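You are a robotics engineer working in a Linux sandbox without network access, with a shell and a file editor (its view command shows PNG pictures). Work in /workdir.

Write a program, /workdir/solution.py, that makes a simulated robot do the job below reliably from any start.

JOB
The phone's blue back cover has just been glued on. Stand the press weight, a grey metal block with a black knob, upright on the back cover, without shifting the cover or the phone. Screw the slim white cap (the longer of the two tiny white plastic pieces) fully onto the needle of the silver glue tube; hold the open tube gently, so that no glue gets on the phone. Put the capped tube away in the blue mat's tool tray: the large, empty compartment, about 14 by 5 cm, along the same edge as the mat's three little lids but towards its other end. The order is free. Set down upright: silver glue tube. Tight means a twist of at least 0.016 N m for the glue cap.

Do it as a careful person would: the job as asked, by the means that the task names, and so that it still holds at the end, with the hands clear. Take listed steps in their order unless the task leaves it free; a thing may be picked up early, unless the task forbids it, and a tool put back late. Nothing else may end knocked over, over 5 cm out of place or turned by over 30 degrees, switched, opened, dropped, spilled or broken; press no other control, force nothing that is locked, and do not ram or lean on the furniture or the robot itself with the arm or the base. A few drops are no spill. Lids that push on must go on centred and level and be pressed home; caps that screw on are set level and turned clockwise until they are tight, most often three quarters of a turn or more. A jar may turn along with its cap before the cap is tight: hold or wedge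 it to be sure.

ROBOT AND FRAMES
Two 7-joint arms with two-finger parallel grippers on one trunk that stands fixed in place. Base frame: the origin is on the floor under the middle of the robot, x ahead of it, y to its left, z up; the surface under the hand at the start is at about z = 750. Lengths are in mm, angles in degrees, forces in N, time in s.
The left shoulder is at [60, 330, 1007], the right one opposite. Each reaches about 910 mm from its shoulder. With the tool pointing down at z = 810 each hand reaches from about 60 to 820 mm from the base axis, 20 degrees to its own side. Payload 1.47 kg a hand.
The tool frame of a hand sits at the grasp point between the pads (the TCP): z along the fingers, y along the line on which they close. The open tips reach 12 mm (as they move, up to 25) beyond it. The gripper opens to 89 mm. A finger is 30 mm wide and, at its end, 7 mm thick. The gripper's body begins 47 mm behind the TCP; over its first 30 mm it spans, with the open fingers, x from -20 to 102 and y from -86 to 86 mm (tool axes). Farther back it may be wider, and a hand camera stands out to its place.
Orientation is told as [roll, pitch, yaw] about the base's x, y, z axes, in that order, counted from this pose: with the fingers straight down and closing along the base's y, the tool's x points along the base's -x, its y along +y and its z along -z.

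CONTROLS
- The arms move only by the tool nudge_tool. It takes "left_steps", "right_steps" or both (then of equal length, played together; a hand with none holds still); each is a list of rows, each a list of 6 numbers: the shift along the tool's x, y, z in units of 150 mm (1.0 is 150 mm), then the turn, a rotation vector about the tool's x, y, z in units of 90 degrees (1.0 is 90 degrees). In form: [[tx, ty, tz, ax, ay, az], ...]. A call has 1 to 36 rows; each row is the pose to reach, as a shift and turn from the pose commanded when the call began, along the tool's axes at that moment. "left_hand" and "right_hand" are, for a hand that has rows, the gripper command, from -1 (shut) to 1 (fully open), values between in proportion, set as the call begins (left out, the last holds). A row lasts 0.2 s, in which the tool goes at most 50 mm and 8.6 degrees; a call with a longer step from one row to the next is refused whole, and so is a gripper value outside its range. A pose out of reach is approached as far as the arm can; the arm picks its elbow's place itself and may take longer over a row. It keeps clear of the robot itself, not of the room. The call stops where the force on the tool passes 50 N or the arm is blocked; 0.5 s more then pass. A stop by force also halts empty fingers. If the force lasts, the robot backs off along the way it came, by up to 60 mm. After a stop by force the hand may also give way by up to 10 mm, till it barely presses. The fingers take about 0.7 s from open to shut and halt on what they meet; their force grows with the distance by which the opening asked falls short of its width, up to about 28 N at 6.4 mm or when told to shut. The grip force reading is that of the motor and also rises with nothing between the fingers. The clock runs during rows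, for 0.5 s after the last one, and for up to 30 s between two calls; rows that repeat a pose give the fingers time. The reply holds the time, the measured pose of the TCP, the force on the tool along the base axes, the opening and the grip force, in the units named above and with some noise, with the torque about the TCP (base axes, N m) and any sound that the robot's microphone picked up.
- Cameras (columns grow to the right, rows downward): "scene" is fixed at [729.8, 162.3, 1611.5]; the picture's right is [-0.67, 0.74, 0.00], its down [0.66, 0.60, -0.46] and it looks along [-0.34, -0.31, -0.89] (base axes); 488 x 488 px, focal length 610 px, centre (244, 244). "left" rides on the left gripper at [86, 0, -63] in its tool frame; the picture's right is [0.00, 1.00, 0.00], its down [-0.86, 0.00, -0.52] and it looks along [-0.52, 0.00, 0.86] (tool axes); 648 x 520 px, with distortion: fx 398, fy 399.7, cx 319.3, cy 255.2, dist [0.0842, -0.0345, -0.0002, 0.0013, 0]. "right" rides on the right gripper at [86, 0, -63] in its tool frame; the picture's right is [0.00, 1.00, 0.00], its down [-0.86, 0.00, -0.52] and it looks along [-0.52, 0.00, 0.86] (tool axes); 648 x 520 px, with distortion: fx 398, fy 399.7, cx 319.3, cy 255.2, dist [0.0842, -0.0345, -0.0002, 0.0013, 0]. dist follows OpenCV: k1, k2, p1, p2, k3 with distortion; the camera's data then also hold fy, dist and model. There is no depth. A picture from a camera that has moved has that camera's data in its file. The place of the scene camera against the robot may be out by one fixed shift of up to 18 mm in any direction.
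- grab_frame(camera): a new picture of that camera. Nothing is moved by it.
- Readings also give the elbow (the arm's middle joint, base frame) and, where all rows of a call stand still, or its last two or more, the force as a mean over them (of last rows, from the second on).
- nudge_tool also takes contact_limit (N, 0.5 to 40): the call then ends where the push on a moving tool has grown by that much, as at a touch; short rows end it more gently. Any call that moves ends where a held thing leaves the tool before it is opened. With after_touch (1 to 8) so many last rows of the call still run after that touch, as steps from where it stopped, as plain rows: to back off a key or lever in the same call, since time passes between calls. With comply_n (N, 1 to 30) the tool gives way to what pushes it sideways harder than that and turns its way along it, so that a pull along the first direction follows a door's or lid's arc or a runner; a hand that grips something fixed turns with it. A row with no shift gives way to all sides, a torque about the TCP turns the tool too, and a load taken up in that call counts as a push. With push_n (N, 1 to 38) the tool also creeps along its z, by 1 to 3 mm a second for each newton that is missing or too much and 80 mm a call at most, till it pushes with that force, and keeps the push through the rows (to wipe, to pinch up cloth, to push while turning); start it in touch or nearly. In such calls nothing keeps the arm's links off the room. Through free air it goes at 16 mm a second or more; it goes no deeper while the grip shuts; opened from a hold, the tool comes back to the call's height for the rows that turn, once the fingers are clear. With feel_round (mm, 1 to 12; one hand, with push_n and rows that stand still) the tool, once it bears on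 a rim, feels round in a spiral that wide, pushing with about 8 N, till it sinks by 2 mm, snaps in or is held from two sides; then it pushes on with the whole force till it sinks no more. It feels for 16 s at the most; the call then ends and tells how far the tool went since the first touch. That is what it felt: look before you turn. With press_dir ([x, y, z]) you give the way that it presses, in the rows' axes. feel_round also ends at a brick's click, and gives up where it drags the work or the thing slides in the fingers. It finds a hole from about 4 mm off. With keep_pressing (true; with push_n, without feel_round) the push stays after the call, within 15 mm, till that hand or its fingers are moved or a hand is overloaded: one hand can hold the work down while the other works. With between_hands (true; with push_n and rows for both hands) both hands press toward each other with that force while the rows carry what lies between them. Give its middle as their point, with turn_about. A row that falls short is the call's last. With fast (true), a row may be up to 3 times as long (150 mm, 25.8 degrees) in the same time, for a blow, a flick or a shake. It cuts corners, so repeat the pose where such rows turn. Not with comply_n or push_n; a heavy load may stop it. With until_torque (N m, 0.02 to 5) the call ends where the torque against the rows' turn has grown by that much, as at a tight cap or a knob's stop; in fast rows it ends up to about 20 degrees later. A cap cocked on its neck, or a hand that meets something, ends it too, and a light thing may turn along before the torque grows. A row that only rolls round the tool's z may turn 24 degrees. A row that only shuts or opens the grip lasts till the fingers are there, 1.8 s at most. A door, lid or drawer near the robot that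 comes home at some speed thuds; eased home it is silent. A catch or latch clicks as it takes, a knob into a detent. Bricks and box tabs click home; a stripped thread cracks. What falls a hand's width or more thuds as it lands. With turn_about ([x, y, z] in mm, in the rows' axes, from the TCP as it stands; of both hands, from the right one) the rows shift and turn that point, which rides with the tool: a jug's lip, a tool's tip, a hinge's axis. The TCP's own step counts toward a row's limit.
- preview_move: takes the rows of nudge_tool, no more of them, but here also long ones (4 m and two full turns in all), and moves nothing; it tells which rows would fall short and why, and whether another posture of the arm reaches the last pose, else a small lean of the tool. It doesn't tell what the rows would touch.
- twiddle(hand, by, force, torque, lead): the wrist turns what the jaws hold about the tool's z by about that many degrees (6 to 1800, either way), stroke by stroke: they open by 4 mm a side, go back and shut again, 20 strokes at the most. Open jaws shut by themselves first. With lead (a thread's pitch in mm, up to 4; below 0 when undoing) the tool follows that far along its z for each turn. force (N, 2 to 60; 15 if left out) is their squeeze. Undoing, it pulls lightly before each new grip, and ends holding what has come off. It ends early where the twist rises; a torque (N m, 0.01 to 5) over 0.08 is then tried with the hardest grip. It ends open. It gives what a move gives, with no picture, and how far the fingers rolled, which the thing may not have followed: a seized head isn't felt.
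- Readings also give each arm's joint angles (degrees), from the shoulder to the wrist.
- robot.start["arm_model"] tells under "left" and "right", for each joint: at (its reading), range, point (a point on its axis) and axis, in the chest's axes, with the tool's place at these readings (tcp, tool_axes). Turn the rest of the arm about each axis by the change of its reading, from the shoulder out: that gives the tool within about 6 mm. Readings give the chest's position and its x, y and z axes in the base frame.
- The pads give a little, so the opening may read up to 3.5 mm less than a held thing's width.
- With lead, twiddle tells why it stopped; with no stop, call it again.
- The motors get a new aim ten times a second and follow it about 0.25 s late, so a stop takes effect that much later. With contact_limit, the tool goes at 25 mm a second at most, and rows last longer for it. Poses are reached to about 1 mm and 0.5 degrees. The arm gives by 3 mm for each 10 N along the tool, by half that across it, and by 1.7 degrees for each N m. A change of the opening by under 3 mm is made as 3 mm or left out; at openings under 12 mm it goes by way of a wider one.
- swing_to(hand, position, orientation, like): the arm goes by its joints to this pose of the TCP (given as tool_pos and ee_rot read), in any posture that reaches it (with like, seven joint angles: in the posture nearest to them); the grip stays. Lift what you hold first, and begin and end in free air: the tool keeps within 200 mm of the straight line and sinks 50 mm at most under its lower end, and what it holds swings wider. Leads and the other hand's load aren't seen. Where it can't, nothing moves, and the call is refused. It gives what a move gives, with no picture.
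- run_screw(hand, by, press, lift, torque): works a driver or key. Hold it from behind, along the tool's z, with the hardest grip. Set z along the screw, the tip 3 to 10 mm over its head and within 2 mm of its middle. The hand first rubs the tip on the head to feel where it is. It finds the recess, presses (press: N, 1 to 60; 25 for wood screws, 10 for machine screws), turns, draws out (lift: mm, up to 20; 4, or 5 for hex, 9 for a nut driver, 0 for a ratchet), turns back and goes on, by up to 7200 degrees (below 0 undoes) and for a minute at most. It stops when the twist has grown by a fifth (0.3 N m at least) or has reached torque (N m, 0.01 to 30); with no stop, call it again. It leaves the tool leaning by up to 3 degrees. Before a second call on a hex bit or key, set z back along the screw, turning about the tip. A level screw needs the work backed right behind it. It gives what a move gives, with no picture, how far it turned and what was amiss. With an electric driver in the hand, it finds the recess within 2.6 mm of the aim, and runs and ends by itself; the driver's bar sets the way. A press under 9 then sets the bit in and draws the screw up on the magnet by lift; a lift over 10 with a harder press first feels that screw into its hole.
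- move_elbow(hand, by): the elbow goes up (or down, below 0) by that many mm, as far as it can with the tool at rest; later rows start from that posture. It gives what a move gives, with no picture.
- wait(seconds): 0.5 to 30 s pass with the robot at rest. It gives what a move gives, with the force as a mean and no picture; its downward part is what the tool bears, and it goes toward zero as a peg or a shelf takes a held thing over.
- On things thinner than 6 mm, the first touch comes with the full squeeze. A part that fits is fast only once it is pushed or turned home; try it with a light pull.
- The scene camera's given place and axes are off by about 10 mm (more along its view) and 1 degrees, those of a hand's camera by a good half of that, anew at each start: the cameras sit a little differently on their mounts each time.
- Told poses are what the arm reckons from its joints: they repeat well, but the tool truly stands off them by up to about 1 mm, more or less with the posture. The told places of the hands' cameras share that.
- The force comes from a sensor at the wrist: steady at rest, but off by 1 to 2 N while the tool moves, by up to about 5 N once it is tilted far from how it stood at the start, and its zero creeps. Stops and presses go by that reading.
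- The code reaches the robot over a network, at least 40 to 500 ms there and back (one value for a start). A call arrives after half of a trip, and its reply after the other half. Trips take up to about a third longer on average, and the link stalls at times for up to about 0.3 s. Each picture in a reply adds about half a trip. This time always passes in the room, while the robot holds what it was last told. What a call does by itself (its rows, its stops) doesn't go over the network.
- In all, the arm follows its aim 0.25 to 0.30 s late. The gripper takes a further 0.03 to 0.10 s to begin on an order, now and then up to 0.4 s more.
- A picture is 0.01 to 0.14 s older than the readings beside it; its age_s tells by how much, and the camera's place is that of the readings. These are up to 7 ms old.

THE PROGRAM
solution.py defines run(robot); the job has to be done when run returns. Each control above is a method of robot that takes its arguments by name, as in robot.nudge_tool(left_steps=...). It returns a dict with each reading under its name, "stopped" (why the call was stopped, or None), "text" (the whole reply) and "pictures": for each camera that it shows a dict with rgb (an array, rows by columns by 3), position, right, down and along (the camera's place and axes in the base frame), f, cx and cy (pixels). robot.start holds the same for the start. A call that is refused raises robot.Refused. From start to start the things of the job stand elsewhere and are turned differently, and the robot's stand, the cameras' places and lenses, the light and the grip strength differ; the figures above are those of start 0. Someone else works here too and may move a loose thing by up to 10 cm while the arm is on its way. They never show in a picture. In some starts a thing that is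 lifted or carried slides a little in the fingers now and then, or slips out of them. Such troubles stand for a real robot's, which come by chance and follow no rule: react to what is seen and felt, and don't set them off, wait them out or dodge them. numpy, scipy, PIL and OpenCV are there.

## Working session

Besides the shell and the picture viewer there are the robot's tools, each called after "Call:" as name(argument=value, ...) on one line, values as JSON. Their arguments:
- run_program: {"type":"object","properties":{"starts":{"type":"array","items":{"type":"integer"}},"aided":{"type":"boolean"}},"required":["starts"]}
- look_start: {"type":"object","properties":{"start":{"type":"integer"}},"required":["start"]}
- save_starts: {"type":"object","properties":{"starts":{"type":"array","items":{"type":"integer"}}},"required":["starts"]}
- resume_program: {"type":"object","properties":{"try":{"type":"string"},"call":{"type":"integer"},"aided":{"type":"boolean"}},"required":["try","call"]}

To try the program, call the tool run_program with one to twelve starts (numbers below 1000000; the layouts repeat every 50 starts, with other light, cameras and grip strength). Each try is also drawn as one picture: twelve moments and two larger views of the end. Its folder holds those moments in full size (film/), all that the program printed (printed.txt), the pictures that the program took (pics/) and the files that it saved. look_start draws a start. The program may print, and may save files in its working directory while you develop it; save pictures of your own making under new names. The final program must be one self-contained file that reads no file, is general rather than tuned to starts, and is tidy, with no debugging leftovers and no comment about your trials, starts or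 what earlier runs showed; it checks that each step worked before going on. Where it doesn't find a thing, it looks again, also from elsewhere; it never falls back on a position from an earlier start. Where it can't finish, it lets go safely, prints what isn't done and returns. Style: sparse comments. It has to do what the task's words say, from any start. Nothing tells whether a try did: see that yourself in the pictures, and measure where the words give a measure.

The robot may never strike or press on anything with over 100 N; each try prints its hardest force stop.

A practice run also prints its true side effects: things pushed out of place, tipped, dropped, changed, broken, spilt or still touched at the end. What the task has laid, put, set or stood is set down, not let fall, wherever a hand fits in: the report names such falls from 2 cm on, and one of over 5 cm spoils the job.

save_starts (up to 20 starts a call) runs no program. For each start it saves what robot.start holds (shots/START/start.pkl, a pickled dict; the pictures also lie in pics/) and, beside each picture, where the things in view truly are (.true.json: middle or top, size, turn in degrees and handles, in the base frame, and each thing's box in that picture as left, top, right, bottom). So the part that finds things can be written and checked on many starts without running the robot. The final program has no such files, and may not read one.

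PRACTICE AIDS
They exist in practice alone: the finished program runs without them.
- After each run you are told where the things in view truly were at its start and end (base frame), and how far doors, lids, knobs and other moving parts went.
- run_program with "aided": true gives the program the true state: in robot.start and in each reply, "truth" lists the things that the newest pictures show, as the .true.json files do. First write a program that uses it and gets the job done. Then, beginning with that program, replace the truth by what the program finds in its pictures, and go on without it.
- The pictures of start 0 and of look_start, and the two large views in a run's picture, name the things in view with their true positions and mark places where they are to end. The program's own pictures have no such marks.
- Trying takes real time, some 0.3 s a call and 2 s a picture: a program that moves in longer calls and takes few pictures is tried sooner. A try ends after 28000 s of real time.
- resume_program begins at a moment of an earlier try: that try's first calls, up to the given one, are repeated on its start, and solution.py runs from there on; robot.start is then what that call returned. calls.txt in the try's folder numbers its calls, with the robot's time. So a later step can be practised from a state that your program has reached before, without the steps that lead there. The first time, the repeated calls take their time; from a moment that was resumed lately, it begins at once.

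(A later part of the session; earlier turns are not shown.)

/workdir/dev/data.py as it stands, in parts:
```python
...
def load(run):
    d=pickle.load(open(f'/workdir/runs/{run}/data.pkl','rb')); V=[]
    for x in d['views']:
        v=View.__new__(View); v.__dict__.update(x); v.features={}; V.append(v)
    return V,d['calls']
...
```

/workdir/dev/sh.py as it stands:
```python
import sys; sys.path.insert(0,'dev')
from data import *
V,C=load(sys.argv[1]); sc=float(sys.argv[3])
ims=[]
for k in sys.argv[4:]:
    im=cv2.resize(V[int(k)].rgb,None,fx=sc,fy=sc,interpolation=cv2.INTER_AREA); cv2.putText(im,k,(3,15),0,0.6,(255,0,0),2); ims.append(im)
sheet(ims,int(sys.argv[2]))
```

```bash
cd /workdir; cat src/c_job.py
```

```text
# Places on the mat, from its middle: along its length towards the tray's end, and across towards the tray's edge.
TRAY = (106.0, 112.0)
WORK_SPOTS = [(145.0, across) for across in (-50.0, -20.0, 10.0, 35.0)]
PLAIN_PATCH = (-165.0, -95.0)
LOOKOUTS = [(100.0, -10.0), (-140.0, -10.0), (60.0, 240.0), (-180.0, 240.0), (290.0, 180.0)]

TUBE_GRIP_AT, CAP_LEAN = 20.0, 45.0
GENTLE, FIRM, TIGHT_TWIST = 7.0, 14.0, 0.05
# The standing tube rocks over if it is let go leaning back, so it is set down leaning a little to its front.
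FRONT_LEAN = 0.8
TRIES = 8


def inside(spot, size, point):
    offset = point - spot.place
    return (abs(np.array([offset @ direction(spot.angle), offset @ direction(spot.angle + 90)])) < size / 2).all()


class Job:
    def __init__(self, robot):
        readings = dict(robot.start)
        self.left, self.right = Hand(robot, "left", readings), Hand(robot, "right", readings)
        self.mat = self.tray = self.cover = self.tube = None
        self.turned = 0.0
        self.tight = self.weighted = self.checked = False

    @property
    def stowed(self):
        return bool(self.tube) and self.tube.name == STANDING[1] and inside(self.tray, TRAY_SIZE, self.tube.place)

    def on_mat(self, along, across):
        return self.mat.place + along * direction(self.mat.angle) + across * direction(self.mat.angle + 90)

    def grounded(self, point):
        for spot, size in ((self.cover, COVER_SIZE), (self.mat, MAT_SIZE)):
            if spot and inside(spot, size, point):
                return at_height(point, spot.place[2])
        return at_height(point, TABLE_Z)

    def find(self, view, names, near, reach):
        spots = [fit(view, name, at_height(near, MAT_Z), reach) for name in names]
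        spot = best(s for s in spots if s.name not in LYING or not inside(self.cover, COVER_SIZE, s.place))
        for _ in range(2):
            if self.grounded(spot.place)[2] != spot.place[2]:
                spot = fit(view, spot.name, self.grounded(spot.place), 12, spot.angle)
        return trusted(spot)

    def seek(self, hand, names, first):
        """Looks over the table part by part, and checks from closer by what it finds."""
        for lookout in LOOKOUTS[first:] + LOOKOUTS[:first]:
            with suppress(Trouble):
                point = self.on_mat(*lookout)
                rough = self.find(hand.look_at(point, 430), names, point, 280)
                return self.find(hand.look_at(rough.place, 280), names, rough.place, 110)
        raise Trouble(f"the {names[0].split()[-1]} is nowhere to be seen")

    def confirm(self, hand, spot, slack):
        now = trusted(fit(hand.look(), spot.name, spot.place, 2 * slack, spot.angle), 0.8)
        require(gap(now.place, spot.place) < slack, f"the {spot.name} has been moved")
        return now

    def survey(self):
        self.left.park()
        self.right.park()
        scene = View(self.right.call("grab_frame", camera="scene")["pictures"]["scene"])
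        ahead = np.array([500.0, 0.0, MAT_Z])
        rough = fit(scene, "mat", ahead, 400)
        centre = rough.place if rough.score > MODELS["mat"].least else ahead
        for hand in (self.left, self.right):
            hand.calibrate(centre + [70, 0, 0])
            self.left.park()
        for shift in ([-25, 0, 0], [40, -120, 0], [40, 120, 0]):
            with suppress(Trouble):
                view = self.right.look_at(centre + shift, 430, heading=0, lean=31)
                mat = trusted(fit(view, "mat", centre, 200))
                self.cover = trusted(fit(view, "cover", at_height(mat.place, COVER_Z), 150))
                self.mat = mat._replace(angle=tray_side(view, mat))
                self.tray = self.mat._replace(place=self.on_mat(*TRAY))
                return
        raise Trouble("the mat and the phone are nowhere to be seen")

    def find_tube(self):
        self.tube = self.seek(self.right, LYING + STANDING, 0)

    def pinch_tube(self):
        """Takes the lying tube by the round end of its body; until it is sealed, only as firmly as needed."""
        hand, tube, force = self.right, self.tube, FIRM if self.tight else GENTLE
        for lean in (-12, 0):
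            grasp = tube.place + TUBE_GRIP_AT * direction(tube.angle) + (fingers_below(lean) + 1.5) * UP
            knob = self.cover.place[None] + KNOB_Z * UP
            if not self.weighted or clearance([(grasp, attitude(tube.angle, lean))], knob) > 25:
                break
        hand.travel(grasp + 40 * UP, tube.angle, lean, 46)
        self.confirm(hand, tube, 8)
        hand.feel(grasp, 3)
        require(hand.place[2] < grasp[2] + 9, "the fingers do not get down beside the tube")
        self.confirm(hand, tube, 9)
        width = 31.3 - force / 3.5
        for _ in range(4):
            hand.grip(width)
            if 0.72 < hand.squeeze / force < 1.36:
                return
            width += np.clip((hand.squeeze - force) / 3, -2, 2)
            hand.grip(38)
        raise Trouble("the tube is not held with the right force")

    def stand_tube(self):
        hand, tube = self.right, self.tube
        self.pinch_tube()
        tail = tube.place - TUBE_LENGTH / 2 * direction(tube.angle) + TUBE_RADIUS * UP
        held = hand.axes.T @ (tail - hand.place)
        spot = min((self.on_mat(*s) for s in WORK_SPOTS), key=lambda p: abs(p[0] - 490))
        start, heading, lean = hand.heading, hand.unwrap(self.mat.angle + 180, spot), hand.lean
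        poses = [(hand.place + lift * UP, hand.axes) for lift in (2, 6, 10)]
        for tilt in 90.5 * ease(20 + int(abs(heading - start) / 5)):
            share = 1 - np.cos(np.radians(tilt))
            axes = attitude(start + share * (heading - start), lean + tilt)
            poses.append((tail + share * (spot + 8 * UP - tail) + 10 * UP - axes @ held, axes))
        hand.follow(poses)
        height = TUBE_LENGTH / 2 + TUBE_GRIP_AT
        pinch = hand.axes.T @ (height * UP) + held
        for _ in range(4):
            name = STANDING[LYING.index(tube.name)]
            tilt, angle = held_tube(hand.look(), name, hand.place + hand.axes @ pinch, height, hand.heading)
            excess = tilt - FRONT_LEAN * direction(angle + 90) @ direction(hand.heading)
            if abs(excess) < 0.6:
                break
            hand.move(hand.place, lean=hand.lean + excess)
        require(hand.feel(hand.place - 36 * UP, 1.0, 1.3), "the tube does not touch the mat")
        hand.grip(55, 5)
        self.tube = tube._replace(place=spot)
        self.observe(STANDING)

    def observe(self, names):
        """Looks at the standing tube from the side, with a plain part of the mat behind its tip."""
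        heading = bearing(self.on_mat(*PLAIN_PATCH) - self.tube.place)
        station = self.tube.place - 95 * direction(heading) + CAP_SEAT * UP
        if np.linalg.norm(self.right.place - station) > 8:
            self.right.travel(station, heading, 75, 55)
        self.tube = self.find(self.right.look(), STANDING, self.tube.place, 25)
        require(self.tube.name in names, f"the right camera shows a {self.tube.name}")

    def fetch_cap(self):
        """Picks the cap up by its closed half; returns where its mouth is in the tool frame."""
        def grasp():
            return cap.place - CAP_LENGTH / 2 * direction(cap.angle) + fingers_below(CAP_LEAN) * UP

        hand = self.left
        cap = self.seek(hand, ["cap"], 1)
        hand.travel(grasp() + 25 * UP, cap.angle, CAP_LEAN, 22)
        cap = self.confirm(hand, cap, 6)
        hand.move(grasp() + 4 * UP, cap.angle, step=8)
        hand.feel(grasp() - 5.5 * UP, 1.0, 0.8)
        hand.move(hand.place + 0.8 * UP)
        cap = self.confirm(hand, cap, 3)
        hand.grip(0)
        require(6 < hand.width < 11, "the cap is not between the fingers")
        mouth = cap.place + CAP_LENGTH / 2 * direction(cap.angle) + CAP_RADIUS * UP
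        return hand.axes.T @ (mouth - hand.place) * [1, 0, 1]

    def lower_cap(self, mouth, heading, lean):
        """Sights needle and cap with both cameras and slides the cap on; returns True if it went over the needle."""
        hand, tip = self.left, self.tube.place + TUBE_LENGTH * UP
        hand.move(tip + 22 * UP - attitude(heading, lean) @ mouth, heading, lean, step=20)
        views = [hand.look(), self.right.look()]
        nozzle = crossing(views, [sight(view, "nozzle", self.tube.place + NOZZLE_Z * UP, 10, 90) for view in views])
        eye, between = views[1].origin, hand.axes[:, 1]
        ray = sight(views[1], "mouth", hand.place + hand.axes @ mouth, 8, -90) - eye
        offset = eye + ray * (between @ (hand.place - eye)) / (between @ ray) - hand.place
        above = at_height(nozzle, tip[2]) + 0.5 * direction(self.tube.angle + 90) - offset
        hand.settle(above + 9 * UP)
        if not hand.feel(above - 14 * UP, 1.0, 2.5):
            hand.feel(above - 26 * UP, 1.2, 0.8)
        return hand.place[2] < above[2] - 10

    def cap_tube(self):
        hand, heading, lean = self.left, self.mat.angle - 90, CAP_LEAN - 93
        self.observe(STANDING[:1])
        mouth = self.fetch_cap()
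        source = (hand.place + 35 * UP, hand.heading, CAP_LEAN)
        beside_phone = self.cover.place + 75 * direction(self.mat.angle + 90) + 55 * UP
        before_tube = self.tube.place - 70 * direction(self.mat.angle) + 155 * UP
        try:
            hand.follow(hand.path(source, (beside_phone, None, None), (before_tube, heading, lean), step=30))
            self.observe(STANDING[:1])
            require(any(self.lower_cap(mouth, heading, lean) for _ in range(3)), "the cap does not go over the needle")
        except Trouble:
            if hand.holds:
                hand.follow(hand.path((at_height(hand.place, before_tube[2] + 20), None, None),
                                      (source[0] + 80 * UP, *source[1:]), source))
            raise
        self.turned, self.tight = 0.0, False
        hand.release_cap()
        hand.move(hand.place + 25 * direction(heading) + 45 * UP, step=15)
        hand.move(at_height(hand.place - 150 * direction(self.mat.angle), CLEAR_Z), lean=0)
        hand.park()
        self.observe(STANDING[1:])

    def check_weight(self):
        view = self.right.look_at(self.cover.place, 300)
        self.cover = trusted(fit(view, "cover", self.cover.place, 110))
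        weight = fit(view, "weight", self.cover.place, 30)
        self.weighted = weight.score > MODELS["weight"].least and inside(self.cover, np.array([50, 20]), weight.place)

    def carry_path(self, hand, weight, lean):
        """A way onto the cover for the gripped weight, turning it along the cover as far as reach and the tube allow."""
        side = direction(self.cover.angle + 90)
        side *= np.sign(side @ (weight.place - self.cover.place))
        turn = wrap(self.cover.angle - weight.angle, 180)
        knob = hand.axes.T @ (weight.place + KNOB_Z * UP - hand.place)
        tube = self.tube.place + np.arange(0, 113, 16)[:, None] * UP if self.tube and self.tube.name in STANDING else None
        for end in hand.heading + np.array([turn, turn - 180 * np.sign(turn), 0.7 * turn, 0.35 * turn, 0]):
            over = self.cover.place + (KNOB_Z + 14) * UP - attitude(end, lean) @ knob
            poses = hand.path((at_height(hand.place, over[2]), None, None), (over + 90 * side, end, lean),
                              (over, end, lean), step=20)
            if (tube is None or clearance(poses + [(over - 14 * UP, poses[-1][1])], tube) > 15) and hand.reaches(poses):
                return poses
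        raise Trouble("there is no way for the weight onto the cover")

    def place_weight(self):
        self.check_weight()
        if self.weighted:
            return
        weight = self.seek(self.right, ["weight"], 2)
        hand = min((self.left, self.right), key=lambda h: gap(h.shoulder, weight.place))
        if hand is self.left:
            self.right.park()
        heading = hand.outward(weight.place)
        lean = np.clip((gap(hand.shoulder, weight.place) - 650) / 4, 15, 60)
        reach = KNOB_Z * UP - attitude(heading, lean) @ [0, 0, 15]
        hand.travel(weight.place + reach + 35 * UP, heading, lean, 50)
        weight = self.confirm(hand, weight, 8)
        require(not hand.feel(weight.place + reach, 4), "the fingers do not get down beside the knob")
        weight = self.confirm(hand, weight, 6)
        poses = self.carry_path(hand, weight, lean)
        hand.grip(0)
        require(18 < hand.width < 28, "the knob is not between the fingers")
        hand.follow(poses)
        require(hand.feel(hand.place - 24 * UP, 2.5, 0.8), "the weight does not touch the cover")
        hand.move(hand.place - 1.5 * UP)
        hand.grip(50)
        hand.rise()
        self.left.park()
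        self.check_weight()
        require(self.weighted, "the weight is not on the cover")

    def take_cap(self):
        """Sights the standing tube from two sides and grips its cap from above, with the pads along its tail."""
        hand, top = self.right, (CAP_SEAT + CAP_LENGTH) * UP
        outward = hand.outward(self.tube.place)
        heading = outward + min(135 + wrap(self.tube.angle - outward - 135, 180), 155)
        if gap(hand.place, self.tube.place) > 10:
            hand.travel(self.tube.place + top + 55 * UP, heading - 90, 0)
        else:
            hand.move(self.tube.place + top + 55 * UP, lean=0, step=15)
            hand.grip(OPEN)
            hand.roll(hand.heading - heading + 90)
        views = [hand.look()]
        hand.roll(-90)
        views.append(hand.look())
        spots = [self.find(view, STANDING[1:], self.tube.place, 15) for view in views]
        self.tube = spots[0]._replace(place=crossing(views, [spot.place for spot in spots]))
        grasp = self.tube.place + 0.6 * direction(self.tube.angle + 90) + top + 8 * UP
        hand.move(grasp + 24 * UP, heading, 0, 24)
        require(not hand.feel(grasp, 1.0), "the fingers do not get down beside the cap")
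        hand.settle(grasp, heading, 0)
        hand.grip(0)
        require(6 < hand.width < 11, "the cap is not between the fingers")

    def tighten(self):
        """Screws the cap down by half turns, pressing the tube onto the mat so that it does not turn along freely."""
        hand = self.right
        for _ in range(5):
            self.take_cap()
            end = hand.heading - (180 if self.turned + 180 < THREAD - 40 else 225)
            for _ in range(6):
                before = hand.heading
                stopped = hand.roll(before - end, 12, pause=4, push_n=7, until_torque=TIGHT_TWIST)
                self.turned += before - hand.heading
                self.tight = bool(stopped) and self.turned > THREAD
                if self.tight or hand.heading < end + 5:
                    break
            hand.send(np.zeros((7, 6)), push_n=2)
            hand.release_cap()
            if self.tight:
                return
        raise Trouble("the cap does not get tight")

    def stow(self):
        hand, tray = self.right, self.tray
        self.take_cap()
        outward = hand.outward(tray.place)
        heading = outward + wrap(hand.heading + tray.angle - self.tube.angle - outward, 180)
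        hand.move(hand.place + 18 * UP, step=8)
        hand.move(at_height(tray.place, hand.place[2]), heading, 0, step=25)
        require(hand.feel(hand.place - 26 * UP, 1.0, 0.9), "the tube does not touch the tray")
        hand.release_cap()
        self.tube = self.tube._replace(place=tray.place)

    def check(self):
        """A last look at both results, once the hand is away from them."""
        self.check_weight()
        self.tube = self.find(self.right.look_at(self.tray.place, 280), LYING + STANDING, self.tray.place, 60)
        self.checked = self.stowed and self.weighted

    def wanted(self):
        if not self.mat:
            return [self.survey]
        state = self.tube and self.tube.name
        return [step for step, due in ((self.find_tube, not state), (self.stand_tube, state in LYING),
                                       (self.cap_tube, state == STANDING[0]),
                                       (self.tighten, state == STANDING[1] and not self.tight),
                                       (self.place_weight, not self.weighted),
                                       (self.stow, state == STANDING[1] and not self.stowed),
                                       (self.check, self.stowed and self.weighted and not self.checked)) if due]

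    def attempt(self, step):
        try:
            step()
        except Trouble as trouble:
            print(f"{step.__name__}: {trouble}")
            for undo in (self.left.let_go, self.right.let_go, self.left.park):
                with suppress(Trouble):
                    undo()
            if step != self.place_weight:
                self.tube = None


def run(robot):
    job, tries = Job(robot), Counter()
    while steps := [step for step in job.wanted() if tries[step] < (3 * TRIES if step == job.find_tube else TRIES)]:
        tries[steps[0]] += 1
        job.attempt(steps[0])
    for hand in (job.left, job.right):
        with suppress(Trouble):
            hand.park()
    for done, task in ((job.weighted, "the weight is not on the cover"), (job.tight, "the cap is not tight on the tube"),
                       (job.stowed, "the tube is not standing in the tray")):
        if not done:
            print(f"Not done: {task}.")
```

```bash
cd /workdir; cat src/b_vision.py; cat dev/harness.py; cat dev/lg.sh; cat dev/ed.py
```

```text
MAT_SIZE, COVER_SIZE, TRAY_SIZE = np.array([460.0, 300.0]), np.array([155.0, 72.0]), np.array([136.0, 45.0])
TUBE_LENGTH, TUBE_RADIUS, NOZZLE_Z, CAP_SEAT = 106.0, 13.2, 91.0, 86.0
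CAP_LENGTH, CAP_RADIUS, THREAD = 26.0, 4.3, 540.0
KNOB_Z = 46.0


def rod(*rings):
    """A convex solid along x, from rings of station, half width and, if it differs, half thickness."""
    turn = np.radians(np.arange(0, 360, 15))
    return np.concatenate([np.c_[np.full(turn.size, r[0]), r[1] * np.cos(turn), r[-1] * np.sin(turn)] for r in rings])


def block(length, width, bottom, top):
    return np.array([[x * length / 2, y * width / 2, z] for x in (-1, 1) for y in (-1, 1) for z in (bottom, top)])


def lying(solids, radius=TUBE_RADIUS):
    return [solid + radius * UP for solid in solids]


def standing(solids, foot=-TUBE_LENGTH / 2):
    return [solid[:, [1, 2, 0]] - foot * UP for solid in solids]


# The tube's back is flat: its rolled tail lies 8 mm off the needle's axis.
BODY = [np.r_[rod((-42, 20, 2)) - 8 * UP, rod((25, 13.4))], rod((-21, 5.3), (21, 5.3))[:, [1, 0, 2]] - [47.5, 0, 8]]
SHOULDER = [rod((25, 13.4), (30, 4.5))]
NOZZLE = [rod((31, 3.6), (38, 3.4), (45, 1.3))]
CAP = [rod((-13, 3.2), (-12, 3.9), (8, 4.1)), rod((5, 4.0), (10, 4.9), (13, 4.9))]
FITTED_CAP = [solid * [-1, 1, 1] + [46, 0, 0] for solid in CAP]
KNOB = standing([rod((40, 12.2), (48, 12.2), (52, 9))], 0)

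# A cue is a colour feature, the solids that stand out in it, and the width of the rim they are compared with.
Model = namedtuple("Model", "cues cell period least")
MODELS = {
    "mat": Model([("blue", [block(*MAT_SIZE, 0, 0)], 30)], 8.0, 180, 0.5),
    "cover": Model([("not blue", [block(158, 76, -3, 0)], 12)], 4.0, 180, 0.6),
    "weight": Model([("grey", [block(80, 48, 0, 24)] + KNOB, 8), ("dark", KNOB, 7)], 2.5, 180, 0.58),
    "cap": Model([("pale", lying(CAP + [rod((13, 0.2), (21, 0.2))], CAP_RADIUS), 4)], 1.2, 360, 0.8),
    "mouth": Model([("pale", [rod((-10, 4), (-7, 4.1), (-3, 4.9), (0, 4.9))], 3)], 0.8, 360, 0.5),
    "nozzle": Model([("purple", [NOZZLE[0] - [38, 0, 0]], 3.5)], 0.8, 360, 0.5),
    "lying open tube": Model([("pale", lying(BODY + SHOULDER), 7), ("purple", lying(NOZZLE), 5)], 2.0, 360, 0.55),
    "lying capped tube": Model([("pale", lying(BODY + SHOULDER), 7), ("pale", lying(FITTED_CAP), 4)], 2.0, 360, 0.6),
    "standing open tube": Model([("metal", standing(BODY), 6), ("pale", standing(SHOULDER), 4),
                                 ("purple", standing(NOZZLE), 4)], 1.5, 360, 0.56),
    "standing capped tube": Model([("metal", standing(BODY), 6), ("pale", standing(SHOULDER + FITTED_CAP), 4),
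                                   ("light", standing(FITTED_CAP), 4)], 1.5, 360, 0.55),
}
LYING = ["lying open tube", "lying capped tube"]
STANDING = ["standing open tube", "standing capped tube"]


def feature(view, name):
    red, green, blue = np.moveaxis(view.rgb.astype(np.float32), -1, 0)
    low, high = view.rgb.min(2).astype(np.float32), view.rgb.max(2).astype(np.float32)
    tint = np.maximum(np.minimum(green, blue) - red, 0)
    return {"pale": lambda: low / (high + 60),
            "grey": lambda: np.maximum((low + 10) / (high + 10), 0.45),
            "metal": lambda: np.minimum(3 * low / (high + 60), 0.6) * np.clip(5 * (blue + 5) / (red + 5) - 3, 0, 1),
            "light": lambda: low / 255,
            "dark": lambda: -np.log(high + 20) / 2,
            "purple": lambda: np.clip(2 * (np.minimum(red, blue) - green) / (high + 20), 0, 0.5),
            "blue": lambda: np.minimum(tint / (high + 20), 0.5),
            "not blue": lambda: -tint / 200}[name]()


def flatten(view, name, centre, frame, half, cell):
    """A feature of the picture, laid onto the plane through `centre` that the frame's x and y span."""
    if name not in view.features:
        view.features[name] = feature(view, name)
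    blur = 0.4 * cell * view.focal[0] / np.linalg.norm(centre - view.origin)
    steps = np.arange(-half, half + 1) * cell
    pixels = view.project(centre + steps[None, :, None] * frame[:, 0] + steps[:, None, None] * frame[:, 1])
    return cv2.remap(cv2.GaussianBlur(view.features[name], (0, 0), blur), pixels.astype(np.float32), None,
                     cv2.INTER_LINEAR, borderMode=cv2.BORDER_REPLICATE)


def compare(view, cue, place, frame, angles, span, cell):
    """How well one cue fits, for each angle and each shift of up to `span` cells."""
    name, solids, rim = cue
    level = np.mean([np.concatenate(solids)[:, 2].min(), np.concatenate(solids)[:, 2].max()])
    eye = frame.T @ (view.origin - place)
    drop = max(eye[2] - level, 1.0)
    outlines = []
    for angle in angles:
        turned = [solid @ Rotation.from_euler("z", angle, degrees=True).as_matrix().T - eye for solid in solids]
        outlines.append([(eye + rays * drop / np.maximum(-rays[:, 2:], drop / 2))[:, :2] / cell for rays in turned])
    half = int(max(abs(points).max() for outline in outlines for points in outline) + rim / cell) + 2
    seen = flatten(view, name, place + level * frame[:, 2], frame, half + span, cell)
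    scores = []
    for outline in outlines:
        drawn = np.zeros((2 * half + 1,) * 2, np.uint8)
        for points in outline:
            cv2.fillConvexPoly(drawn, cv2.convexHull(np.round((points + half) * 16).astype(np.int32)), 255, cv2.LINE_AA, 4)
        mask = (cv2.distanceTransform((drawn < 128).astype(np.uint8), cv2.DIST_L2, 3) <= rim / cell).astype(np.float32)
        shape = (drawn - np.float32(drawn[mask > 0].mean())) * mask
        product, total, power = (cv2.matchTemplate(a, b, cv2.TM_CCORR) for a, b in ((seen, shape), (seen, mask), (seen**2, mask)))
        spread = np.maximum(power - total**2 / mask.sum(), 0) + mask.sum() * 0.04**2
        scores.append(product / np.sqrt(spread * (shape**2).sum()))
    return np.array(scores)


def best_fits(view, name, place, frame, angles, reach, cell, count=1):
    span = int(np.ceil(reach / cell))
    scores = np.mean([compare(view, cue, place, frame, angles, span, cell) for cue in MODELS[name].cues], 0)
    for _ in range(count):
        turn, row, column = np.unravel_index(scores.argmax(), scores.shape)
        yield Spot(name, place + frame[:, :2] @ [column - span, row - span] * cell, angles[turn], float(scores.max()))
        scores[:, max(row - 8, 0):row + 9, max(column - 8, 0):column + 9] = -1


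def fit(view, name, near, reach, angle=None, frame=np.eye(3)):
    """The best pose of a model within reach of a place, on the plane through it, coarse to fine."""
    model = MODELS[name]
    angles = np.arange(0.0, model.period, 10) if angle is None else angle + np.arange(-10.0, 11, 10)
    spots = best_fits(view, name, near, frame, angles, reach, model.cell, 4 if reach > 20 * model.cell else 1)
    for cell, turns in ((model.cell / 2, np.arange(-9, 10, 3)), (model.cell / 5, np.arange(-3, 4))):
        spots = [best(next(best_fits(view, name, s.place, frame, s.angle + turns, 6 * cell, cell)) for s in spots)]
    return spots[0]


def best(spots):
    return max(spots, key=lambda spot: spot.score)


def trusted(spot, share=1.0):
    require(spot.score >= share * MODELS[spot.name].least, f"the {spot.name} is not where it was looked for")
    return spot


def sight(view, name, near, reach, angle):
    """A point on the ray to an upright part, found on the vertical plane that faces the camera."""
    towards = direction(bearing(view.origin - near))
    return trusted(fit(view, name, near, reach, angle, np.array([np.cross(UP, towards), UP, towards]).T)).place


def crossing(views, points):
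    """Where, seen from above, the rays from two cameras to these points cross."""
    normals = np.array([direction(bearing(point - view.origin) + 90) for view, point in zip(views, points)])
    return at_height(np.linalg.solve(normals[:, :2], (normals * points).sum(1)), points[0][2])


def held_tube(view, name, pinch, height, heading):
    """How far the top of a tube, pinched at this height, leans along `heading`, and which way its tail runs."""
    def trial(tilt, angle, slide, cell):
        frame = Rotation.from_rotvec(tilt * direction(heading + 90), degrees=True).as_matrix()
        return next(best_fits(view, name, pinch - frame @ UP * (height + slide), frame, [angle], 5, cell))

    rough = [(tilt, heading + side) for tilt in np.arange(-24.0, 25, 2) for side in (-90, 90)]
    tilt, angle = max(rough, key=lambda pose: trial(*pose, 0, 0.8).score)
    fine = [(tilt + more, angle, slide) for more in np.arange(-2.4, 2.5, 0.4) for slide in (-4, 0, 4, 8, 12)]
    tilt, angle, _ = max(fine, key=lambda pose: trial(*pose, 0.35).score)
    return tilt - 0.6, angle


def tray_side(view, mat):
    """The mat's angle, such that the edge with the compartments lies to the left of its direction."""
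    frame = Rotation.from_euler("z", mat.angle, degrees=True).as_matrix()
    edges = np.hypot(*np.gradient(flatten(view, "dark", mat.place, frame, 140, 1.0)))
    return wrap(mat.angle + 180 * (edges[:60].mean() > edges[-60:].mean()))


import pickle,time,traceback
DEV=dict(truth={},views=[],log=open('log.txt','w'),clock=0,job=None)
KEEP=('press weight','phone back cover','glue tube','glue cap','mat tool tray')
def say(*a): print('%.0f'%DEV['clock'],*a,file=DEV['log'],flush=True)
def brief(n):
    t=DEV['truth'].get(n); return '%s y%d t%d'%([int(v) for v in t['centre']],t['yaw'],t['tilt']) if t else '-'
class Spy:
    def __init__(s,r): s.r=r; s.start=r.start; s.Refused=r.Refused; s.keep(r.start)
    def keep(s,rep):
        for t in rep.get('truth',[]): DEV['truth'][t['name']]=t
        DEV['clock']=rep.get('clock',DEV['clock'])
        for l in rep.get('text','').split('\n'):
            if any(w in l for w in('sound','heard','microphone','out of reach','fall short')): say('   !!',l[:200])
        return rep
    def __getattr__(s,n):
        def f(**k):
            try: return s.keep(getattr(s.r,n)(**k))
            except s.Refused as e: say('   REFUSED',n,str(e)[:200]); raise
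        return f
def state(h): return '%s %s h%.0f l%.0f w%.1f g%.1f F%s Tz%.2f'%(h.side[0],h.place.round(1),h.heading,h.lean,h.width,h.squeeze,h.reading('ft_force'),h.reading('ft_torque')[2])
def keepview(v,**m):
    v.meta=dict(m,truth={k:dict(DEV['truth'][k]) for k in KEEP if k in DEV['truth']}); v.index=len(DEV['views']); DEV['views'].append(v); return v
_look=Hand.look
Hand.look=lambda self: keepview(_look(self),side=self.side,place=self.place,axes=self.axes,width=self.width)
_fit=fit
def fit(view,name,near,reach,*a):
    s=_fit(view,name,near,reach,*a); err=''
    key={'weight':'press weight','cover':'phone back cover','tube':'glue tube','nozzle':'glue tube','cap':'glue cap','mouth':'glue cap'}.get(name.split()[-1])
    if key in DEV['truth']: err='err %s | %s'%((s.place-DEV['truth'][key]['centre'])[:2].round(1),brief(key))
    say('     fit v%s'%getattr(view,'index','-'),name,'r%d'%reach,s.place.round(1),'a%.0f'%s.angle,'sc %.2f'%s.score,err); return s
def wrapm(cls,n,show):
    f=getattr(cls,n)
    def g(self,*a,**k):
        r=f(self,*a,**k); show(self,r,a,k); return r
    g.__name__=n; setattr(cls,n,g)
wrapm(Hand,'feel',lambda h,r,a,k: say('  feel',r,state(h)))
wrapm(Hand,'grip',lambda h,r,a,k: say('  grip %.1f'%a[0],state(h)))
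wrapm(Hand,'roll',lambda h,r,a,k: k and say('  roll %.0f'%a[0],bool(r),state(h),'turned %.0f'%DEV['job'].turned))
wrapm(Hand,'release_cap',lambda h,r,a,k: None)
wrapm(Hand,'travel',lambda h,r,a,k: say('  travel',h.side[0],h.place.round(),'h%.0f l%.0f'%(h.heading,h.lean),h.reading('joint angles').round()))
wrapm(Hand,'calibrate',lambda h,r,a,k: say('  mount',(h.mount[0]-CAMERA_PLACE).round(1)))
_held=held_tube
def held_tube(*a):
    r=_held(*a); say('  tilt',np.round(r,1),brief('glue tube')); return r
_attempt=Job.attempt
def attempt(self,step):
    DEV['job']=self; say('STEP',step.__name__); _attempt(self,step)
Job.attempt=attempt
_ti=Trouble.__init__
Trouble.__init__=lambda self,m: (_ti(self,m),say('  TROUBLE',m))[0]
FORCE=[]
_grip=Hand.grip
def grip(self,width,*a):
    if width==55 and 'front' in FORCE: FORCE.remove('front'); self.move(self.place+5*direction(self.heading+180)); say('  FORCED front')
    elif width==55 and 'back' in FORCE: FORCE.remove('back'); self.move(self.place+18*direction(self.heading),step=6); say('  FORCED back')
    return _grip(self,width,*a)
Hand.grip=grip
_move=Hand.move
def move(self,place,*a,**k):
    J=DEV['job']
    if 'drop' in FORCE and J and J.tight and self.holds and self.width<12 and gap(place,J.tray.place)<1:
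        FORCE.remove('drop'); _move(self,self.place+np.random.default_rng(int(DEV['clock'])).uniform(0.2,0.9)*(place-self.place),*a,**k); self.grip(30); say('  FORCED drop'); raise Trouble('forced')
    return _move(self,place,*a,**k)
Hand.move=move
_run=run
def run(robot):
    try: _run(Spy(robot))
    except Exception: say(traceback.format_exc()); raise
    finally:
        say('END',*[brief(n) for n in KEEP[:4]])
        pickle.dump(dict(views=[{k:x for k,x in v.__dict__.items() if k!='features'} for v in DEV['views']],calls=[]),open('data.pkl','wb'))
# usage: lg.sh RUN [pattern]
cd /workdir; for d in runs/$1_start*; do echo "== $d"; grep -E "${2:-STEP|TROUBLE|REFUSED|FORCED|tilt|roll|END|!!|Traceback}" $d/log.txt | awk '{ if ($2=="STEP") {printf "[%s %s] ", $1, $3; n=1} else { if (n) print ""; n=0; print substr($0,1,125)} }'; done
def sub(path,old,new):
    s=open(path).read(); assert s.count(old)==1,(path,old[:60],s.count(old)); open(path,'w').write(s.replace(old,new))
def between(path,a,b,new):
    s=open(path).read(); i=s.index(a); j=s.index(b,i); open(path,'w').write(s[:i]+new+s[j:])
A,B,C='/workdir/src/a_core.py','/workdir/src/b_vision.py','/workdir/src/c_job.py'
```

```bash
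cd /workdir; ls runs | tail -20; grep -hE "tilt" runs/039_*/log.txt runs/045_*/log.txt runs/037_*/log.txt | head -80; grep -n -A22 "STEP place_weight" runs/045_start4/log.txt | cut -c1-170
```

```text
036_start31
037_start13
037_start28
037_start30
037_start33
037_start35
037_start7
038_start0
039_start28
039_start30
039_start35
039_start7
040_start7
041_start7
042_start7
043_start0
044_start0
045_start2
045_start3
045_start4
58   tilt [ -0.5 180.1] [493, -225, 824] y-180 t2
58   tilt [ -0.5 180.1] [495, -127, 824] y-180 t1
61   tilt [ -0.5 180.4] [508, -127, 823] y-180 t1
86   tilt [ -1.5 180.4] [487, -225, 823] y-176 t2
75   tilt [ -1.  179.9] [497, -174, 822] y180 t0
160   tilt [-13.4   1.7] [496, -170, 823] y0 t13
164   tilt [1.  1.6] [497, -175, 818] y0 t1
57   tilt [ -0.6 180.2] [495, -127, 823] y-180 t0
113   tilt [-11.8   1.4] [495, -122, 822] y1 t12
116   tilt [0.6 1.4] [496, -127, 818] y1 t1
354   tilt [-12.2   1. ] [493, -124, 828] y1 t14
357   tilt [0.6 0.8] [494, -128, 824] y1 t1
55   tilt [  0.2 180. ] [509, -178, 824] y-180 t0
58   tilt [ -2.2 180.1] [509, -177, 825] y-180 t1
61   tilt [  1. 180.] [509, -178, 824] y-180 t1
64   tilt [ -2.6 180.1] [509, -178, 825] y-180 t2
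58   tilt [  0. 180.] [444, -174, 814] y-178 t0
64   tilt [  0.5 180.1] [492, -224, 816] y-180 t1
330   tilt [-4.  0.] [494, -222, 817] y-9 t6
334   tilt [-2. -0.] [494, -222, 806] y-9 t1
337   tilt [-1.5  0. ] [494, -223, 806] y-9 t1
82   tilt [  0.  179.8] [494, -125, 817] y-180 t0
437   tilt [-12.    0.1] [495, -121, 816] y0 t13
440   tilt [ 0.5 -0.1] [495, -127, 812] y-1 t2
62   tilt [ -3.5 180.1] [512, -225, 813] y180 t3
65   tilt [ -0.5 180.1] [512, -226, 812] y180 t1
63   tilt [  0. 180.] [509, -125, 815] y-180 t0
314   tilt [-19.5  -0. ] [509, -121, 807] y3 t16
402   tilt [ -1.5 180.1] [509, -126, 815] y-178 t0
66   tilt [  0.5 180.3] [488, -225, 816] y-180 t0
129   tilt [-16.    0.2] [487, -224, 809] y4 t15
132   tilt [-22.5   0.1] [488, -230, 807] y4 t16
136   tilt [ 21.  180.2] [488, -239, 806] y3 t27
225   tilt [  2.  179.9] [487, -225, 815] y180 t2
228   tilt [  0.  180.1] [490, -226, 821] y180 t1
89:222 STEP place_weight
90-227   travel r [522.  15. 968.] h37 l24 [ 34.   6.   3. 119.  -1.  32.   1.]
91-227      fit v25 cover r110 [532.4  26.  763. ] a96 sc 0.84 err [-1.6  1. ] | [534, 25, 762] y-90 t1
92-227      fit v25 weight r30 [559.2  51.8 763. ] a1 sc 0.33 err [-197.9   -2.2] | [757, 54, 776] y80 t0
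93-230   travel r [ 728. -115. 1079.] h18 l37 [ 45.  22. -33.  90.  20.  35. -12.]
94-230      fit v26 weight r280 [754.6  52.5 753. ] a80 sc 0.86 err [-2.4 -1.5] | [757, 54, 776] y80 t0
95-230      fit v26 weight r12 [754.6  53.8 750. ] a80 sc 0.86 err [-2.4 -0.2] | [757, 54, 776] y80 t0
96-235   travel r [700.  24. 925.] h29 l38 [ -1.  39.  35.  92. -48.  20.  32.]
97-235      fit v27 weight r110 [754.6  54.5 753. ] a80 sc 0.86 err [-2.4  0.5] | [757, 54, 776] y80 t0
98-235      fit v27 weight r12 [755.2  54.5 750. ] a80 sc 0.87 err [-1.9  0.5] | [757, 54, 776] y80 t0
99-241   travel r [ 400. -380. 1001.] h90 l0 [ -7. -26.  -1. 136.  -0.  70. -98.]
100-247   travel l [750.  57. 844.] h-22 l24 [22. 46. -0. 80.  0. 30. -0.]
101-247      fit v28 weight r16 [749.4  82.5 750. ] a78 sc 0.68 err [ 0.4 -0.5] | [749, 83, 776] y77 t0
102-247   TROUBLE the weight has been moved
103-249   grip 68.1 l [749.7  57.  844.1] h-22 l24 w68.0 g0.1 F[-0.3  0.1 -0.6] Tz0.05
104-256   travel l [ 401.  380. 1000.] h-90 l-0 [ -7. -26.  -1. 136.  -0.  69. -98.]
105:256 STEP place_weight
106-260   travel r [521.  17. 969.] h37 l24 [ 28.   6.   9. 118.  -2.  32.   1.]
107-260      fit v29 cover r110 [532.4  26.  763. ] a96 sc 0.84 err [-1.6  1. ] | [534, 25, 762] y-90 t1
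108-260      fit v29 weight r30 [558.6  52.2 763. ] a182 sc 0.33 err [-190.4  -30.8] | [749, 83, 776] y77 t0
109-263   travel r [ 728. -115. 1078.] h18 l37 [ 45.  22. -32.  90.  20.  36. -12.]
110-263      fit v30 weight r280 [745.9  81.  753. ] a78 sc 0.83 err [-3.1 -2. ] | [749, 83, 776] y77 t0
111-263      fit v30 weight r12 [745.9  82.2 750. ] a78 sc 0.84 err [-3.1 -0.8] | [749, 83, 776] y77 t0
112-267   travel r [691.  49. 924.] h31 l39 [  4.  39.  32.  92. -45.  19.  30.]
113-267      fit v31 weight r110 [745.2  83.  753. ] a77 sc 0.86 err [-3.9  0. ] | [749, 83, 776] y77 t0
114-267      fit v31 weight r12 [745.6  83.  750. ] a77 sc 0.87 err [-3.4  0. ] | [749, 83, 776] y77 t0
115-273   travel r [ 400. -379. 1000.] h90 l0 [ -7. -26.  -1. 136.  -1.  70. -98.]
116-278   travel l [741.  84. 845.] h-20 l20 [20. 44. -0. 80.  1. 36. -0.]
117-278      fit v32 weight r16 [748.9  85.  750. ] a77 sc 0.79 err [-0.1  2. ] | [749, 83, 776] y77 t0
118-281   feel False l [744.2  87.5 810.2] h-20 l20 w50.1 g0.1 F[-0.2  0.1 -0.5] Tz0.05
119-281      fit v33 weight r12 [749.6  84.5 750. ] a78 sc 0.67 err [0.6 1.5] | [749, 83, 776] y77 t0
120-283   grip 0.0 l [743.8  86.7 810.6] h-20 l20 w22.7 g28.0 F[-0.9 -1.6 -0.2] Tz0.03
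121-295   feel True l [527.2  27.3 823.3] h-2 l20 w22.1 g27.8 F[ 0.  -0.4 -5.9] Tz0.05
122-297   grip 50.0 l [526.8  27.4 822.2] h-2 l20 w50.1 g0.1 F[-0.3  0.  -0.3] Tz0.05
123-305   travel l [ 400.  380. 1000.] h-90 l0 [ -7. -26.  -1. 136.  -0.  70. -98.]
124-308   travel r [521.  16. 968.] h37 l24 [ 33.   6.   4. 119.  -1.  32.   1.]
125-308      fit v34 cover r110 [532.4  26.  763. ] a96 sc 0.87 err [-0.6  1. ] | [533, 25, 762] y-91 t1
126-308      fit v34 weight r30 [530.6  27.2 763. ] a89 sc 0.84 err [-1.4  0.2] | [532, 27, 788] y88 t1
127-308 STEP stow
```

```bash
cd /workdir; ls runs/045_start4 runs/045_start4/film; cat > dev/tr.py <<'E'
import pickle,sys,numpy as np
d=pickle.load(open(f'/workdir/runs/{sys.argv[1]}/data.pkl','rb'))
last=None
for v in d['views']:
    t=v['meta']['truth'].get(sys.argv[2])
    if t and str(t)!=last:
        last=str(t); print(v['index'],{k:t[k] for k in t if k not in('box','name')})
E
python3 dev/tr.py 045_start4 'phone back cover' | cut -c1-200; grep -h "cover r" runs/045_*/log.txt runs/039_*/log.txt | cut -c1-140; python3 dev/sh.py 045_start4 2 1 25 34
```

```text
runs/045_start4:
calls.txt
data.pkl
film
film.png
log.txt
pics
printed.txt
solution.py

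runs/045_start4/film:
00_0s.png
01_18s.png
02_43s.png
03_61s.png
04_86s.png
05_110s.png
06_140s.png
07_177s.png
08_224s.png
09_266s.png
10_331s.png
11_390s.png
0 {'centre': [534.0, 25.0, 762.0], 'size': [155.0, 72.0, 2.0], 'yaw': -90.0, 'tilt': 1, 'foot_top_z': [760.0, 763.0]}
34 {'centre': [533.0, 25.0, 762.0], 'size': [155.0, 72.0, 2.0], 'yaw': -91.0, 'tilt': 1, 'foot_top_z': [760.0, 763.0]}
28      fit v0 cover r150 [434.8  26.4 763. ] a96 sc 0.80 err [0.8 1.4] | [434, 25, 762] y-90 t1
324      fit v36 cover r110 [434.   27.2 763. ] a96 sc 0.84 err [0.  2.2] | [434, 25, 762] y-90 t1
362      fit v41 cover r110 [434.8  27.2 763. ] a96 sc 0.87 err [0.8 2.2] | [434, 25, 762] y-90 t1
430      fit v48 cover r110 [434.8  26.4 763. ] a96 sc 0.86 err [0.8 1.4] | [434, 25, 762] y-90 t1
28      fit v0 cover r150 [432.8  75.2 763. ] a96 sc 0.80 err [-1.2  0.2] | [434, 75, 762] y-90 t1
260      fit v29 cover r110 [432.8  75.2 763. ] a96 sc 0.82 err [-1.2  0.2] | [434, 75, 762] y-90 t1
301      fit v34 cover r110 [432.8  76.  763. ] a96 sc 0.85 err [-1.2  1. ] | [434, 75, 762] y-90 t1
411      fit v46 cover r110 [432.8  75.2 763. ] a96 sc 0.85 err [-1.2  0.2] | [434, 75, 762] y-90 t1
28      fit v0 cover r150 [533.2  24.  763. ] a96 sc 0.83 err [-0.8 -1. ] | [534, 25, 762] y-90 t1
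227      fit v25 cover r110 [532.4  26.  763. ] a96 sc 0.84 err [-1.6  1. ] | [534, 25, 762] y-90 t1
260      fit v29 cover r110 [532.4  26.  763. ] a96 sc 0.84 err [-1.6  1. ] | [534, 25, 762] y-90 t1
308      fit v34 cover r110 [532.4  26.  763. ] a96 sc 0.87 err [-0.6  1. ] | [533, 25, 762] y-91 t1
379      fit v41 cover r110 [532.4  26.  763. ] a96 sc 0.87 err [-0.6  1. ] | [533, 25, 762] y-91 t1
29      fit v0 cover r150 [431.6 -24.  763. ] a96 sc 0.81 err [-2.4  1. ] | [434, -25, 762] y-90 t1
262      fit v25 cover r110 [432.4 -25.2 763. ] a96 sc 0.81 err [-1.6 -0.2] | [434, -25, 762] y-90 t1
303      fit v30 cover r110 [432.4 -26.  763. ] a96 sc 0.85 err [-1.6 -1. ] | [434, -25, 762] y-90 t1
347      fit v34 cover r110 [433.2 -25.2 763. ] a96 sc 0.85 err [-0.8 -0.2] | [434, -25, 762] y-90 t1
30      fit v0 cover r150 [434.  76. 763.] a96 sc 0.81 err [0. 1.] | [434, 75, 762] y-90 t1
250      fit v25 cover r110 [434.   74.8 763. ] a96 sc 0.82 err [ 0.  -0.2] | [434, 75, 762] y-90 t1
298      fit v30 cover r110 [433.2  75.6 763. ] a96 sc 0.84 err [-0.8  0.6] | [434, 75, 762] y-90 t1
341      fit v34 cover r110 [433.2  74.8 763. ] a96 sc 0.85 err [-0.8 -0.2] | [434, 75, 762] y-90 t1
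30      fit v0 cover r150 [533.2  76.  763. ] a96 sc 0.82 err [-0.8  1. ] | [534, 75, 762] y-90 t1
272      fit v25 cover r110 [532.   75.2 763. ] a96 sc 0.83 err [-2.   0.2] | [534, 75, 762] y-90 t1
318      fit v30 cover r110 [532.   75.2 763. ] a96 sc 0.86 err [-2.   0.2] | [534, 75, 762] y-90 t1
369      fit v34 cover r110 [532.   75.2 763. ] a96 sc 0.86 err [-2.   0.2] | [534, 75, 762] y-90 t1
31      fit v0 cover r150 [482.8 -24.4 763. ] a96 sc 0.79 err [-1.2  0.6] | [484, -25, 762] y-90 t1
305      fit v28 cover r110 [482.8 -24.4 763. ] a96 sc 0.80 err [-1.2  0.6] | [484, -25, 762] y-90 t1
351      fit v33 cover r110 [482.8 -25.2 763. ] a96 sc 0.83 err [-1.2 -0.2] | [484, -25, 762] y-90 t1
399      fit v37 cover r110 [482.8 -24.4 763. ] a96 sc 0.84 err [-1.2  0.6] | [484, -25, 762] y-90 t1
```

View /workdir/pics/m.png

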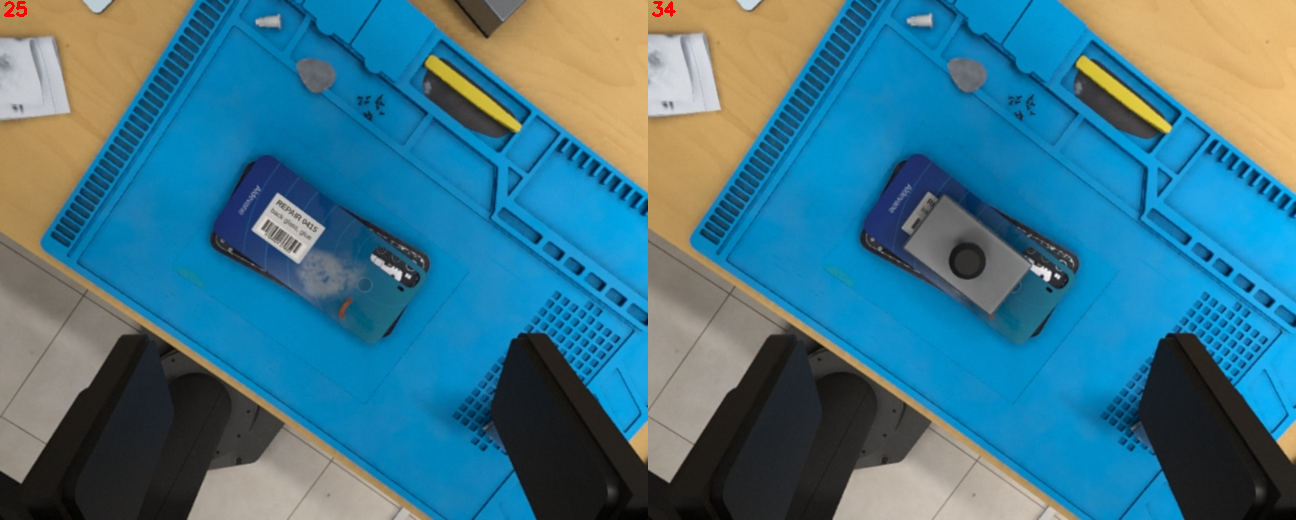

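```bash
cd /workdir; for d in runs/03[0-9]_* runs/04*; do [ -f $d/data.pkl ] || continue; python3 - $d <<'E'
import pickle,sys
try:
    d=pickle.load(open(sys.argv[1]+'/data.pkl','rb'))
    ts=[v['meta']['truth'].get('phone back cover') for v in d['views']]; ts=[t for t in ts if t]
    w=[v['meta']['truth'].get('press weight') for v in d['views']]; w=[t for t in w if t]
    print(sys.argv[1][5:],ts[0]['centre'],ts[0]['yaw'],'->',ts[-1]['centre'],ts[-1]['yaw'],'| w',w[-1]['centre'],w[-1]['yaw'],w[-1]['tilt'])
except Exception as e: pass
E
done; grep -h -B3 -A1 "grip 50.0" runs/039_*/log.txt runs/045_*/log.txt | grep -E "feel True|grip" | cut -c1-110
```

```text
030_start13 [384.0, 25.0, 762.0] -90.0 -> [384.0, 25.0, 762.0] -90.0 | w [384.0, 25.0, 788.0] 90.0 1
032_start31 [484.0, 25.0, 762.0] -90.0 -> [484.0, 25.0, 762.0] -90.0 | w [869.0, 41.0, 776.0] 7.0 0
032_start33 [534.0, -25.0, 762.0] -90.0 -> [534.0, -25.0, 762.0] -90.0 | w [899.0, -320.0, 776.0] 0.0 0
032_start35 [534.0, 75.0, 762.0] -90.0 -> [533.0, 75.0, 762.0] -90.0 | w [533.0, 74.0, 788.0] -91.0 1
032_start7 [484.0, -25.0, 762.0] -90.0 -> [484.0, -25.0, 762.0] -90.0 | w [483.0, -25.0, 788.0] -85.0 1
036_start0 [484.0, 25.0, 762.0] -90.0 -> [484.0, 25.0, 762.0] -90.0 | w [482.0, 23.0, 788.0] 92.0 1
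036_start31 [484.0, 25.0, 762.0] -90.0 -> [484.0, 25.0, 762.0] -90.0 | w [483.0, 23.0, 788.0] 100.0 1
037_start13 [384.0, 25.0, 762.0] -90.0 -> [384.0, 25.0, 762.0] -90.0 | w [384.0, 26.0, 788.0] 93.0 1
037_start28 [434.0, -25.0, 762.0] -90.0 -> [433.0, -25.0, 762.0] -90.0 | w [430.0, -25.0, 788.0] -93.0 1
037_start30 [434.0, 75.0, 762.0] -90.0 -> [434.0, 75.0, 762.0] -90.0 | w [433.0, 73.0, 788.0] 99.0 1
037_start33 [534.0, -25.0, 762.0] -90.0 -> [534.0, -25.0, 762.0] -90.0 | w [533.0, -26.0, 788.0] 96.0 1
037_start35 [534.0, 75.0, 762.0] -90.0 -> [533.0, 75.0, 762.0] -90.0 | w [530.0, 75.0, 788.0] -86.0 1
037_start7 [484.0, -25.0, 762.0] -90.0 -> [484.0, -25.0, 762.0] -90.0 | w [482.0, -24.0, 788.0] -80.0 1
039_start28 [434.0, -25.0, 762.0] -90.0 -> [434.0, -25.0, 762.0] -90.0 | w [433.0, -25.0, 788.0] -89.0 1
039_start30 [434.0, 75.0, 762.0] -90.0 -> [434.0, 75.0, 762.0] -90.0 | w [434.0, 73.0, 788.0] 100.0 1
039_start35 [534.0, 75.0, 762.0] -90.0 -> [534.0, 75.0, 762.0] -90.0 | w [531.0, 75.0, 788.0] -86.0 1
039_start7 [484.0, -25.0, 762.0] -90.0 -> [484.0, -25.0, 762.0] -90.0 | w [483.0, -24.0, 788.0] -79.0 1
045_start2 [434.0, 25.0, 762.0] -90.0 -> [434.0, 25.0, 762.0] -90.0 | w [434.0, 28.0, 788.0] -81.0 1
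045_start3 [434.0, 75.0, 762.0] -90.0 -> [434.0, 75.0, 762.0] -90.0 | w [433.0, 75.0, 788.0] -85.0 1
045_start4 [534.0, 25.0, 762.0] -90.0 -> [533.0, 25.0, 762.0] -91.0 | w [532.0, 27.0, 788.0] 88.0 1
280   grip 0.0 r [ 661.5 -213.2  810.6] h11 l15 w23.7 g27.6 F[-1.2 -0.2  0.2] Tz0.04
294   feel True r [428.  -23.7 823. ] h-16 l15 w23.7 g27.3 F[-1.   0.1 -5.6] Tz0.04
297   grip 50.0 r [428.3 -23.7 822.1] h-16 l15 w50.4 g0.0 F[-0.8  0.1  0.4] Tz0.02
274   grip 0.0 l [664.3  61.4 810.9] h-24 l15 w22.4 g27.8 F[ 0.1  0.7 -0.1] Tz-0.08
285   feel True l [430.3  75.9 823.5] h-35 l15 w22.0 g28.2 F[-0.1  0.1 -6.1] Tz-0.01
288   grip 50.0 l [429.7  75.2 822. ] h-35 l15 w50.0 g0.1 F[ 0.3  0.  -0.2] Tz0.00
293   grip 0.0 r [ 873.3 -232.1  806.7] h7 l45 w22.2 g28.2 F[ 0.2 -1.3  0.2] Tz0.04
310   feel True r [531.9  64.2 822.1] h94 l45 w21.8 g28.0 F[-0.2  0.2 -6.3] Tz-0.01
313   grip 50.0 r [532.2  64.2 821.1] h94 l45 w49.9 g0.1 F[ 0.  -0.1  0. ] Tz0.00
324   grip 0.0 r [ 845.1 -333.2  809.1] h-0 l36 w22.8 g23.8 F[ 0.4 -0.5  0.3] Tz-0.11
340   feel True r [482.5 -15.2 829.8] h-79 l36 w22.0 g23.7 F[-0.1  0.9 -6.3] Tz-0.05
343   grip 50.0 r [482.5 -14.  829.8] h-79 l36 w50.0 g0.1 F[-0.2  0.5  0.2] Tz-0.03
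340   grip 0.0 r [ 655.2 -168.2  811.1] h15 l15 w22.1 g27.8 F[ 0.6  0.2 -0.1] Tz-0.01
354   feel True r [429.6  27.  823.7] h9 l15 w22.1 g27.9 F[ 0.2  1.1 -5.8] Tz-0.03
357   grip 50.0 r [429.1  26.8 822.4] h9 l15 w50.0 g0.0 F[ 0.3  1.3 -0.2] Tz-0.04
277   grip 0.0 r [809.3  -8.3 806.4] h23 l44 w23.6 g28.0 F[ 1.2 -1.2  0.5] Tz0.09
292   feel True r [422.5  69.8 818.3] h32 l44 w23.6 g28.4 F[ 0.6 -0.4 -5.4] Tz0.11
294   grip 50.0 r [422.8  70.1 818.2] h32 l44 w50.4 g0.1 F[ 1.3 -0.5  0.3] Tz0.12
283   grip 0.0 l [743.8  86.7 810.6] h-20 l20 w22.7 g28.0 F[-0.9 -1.6 -0.2] Tz0.03
295   feel True l [527.2  27.3 823.3] h-2 l20 w22.1 g27.8 F[ 0.  -0.4 -5.9] Tz0.05
297   grip 50.0 l [526.8  27.4 822.2] h-2 l20 w50.1 g0.1 F[-0.3  0.  -0.3] Tz0.05
```

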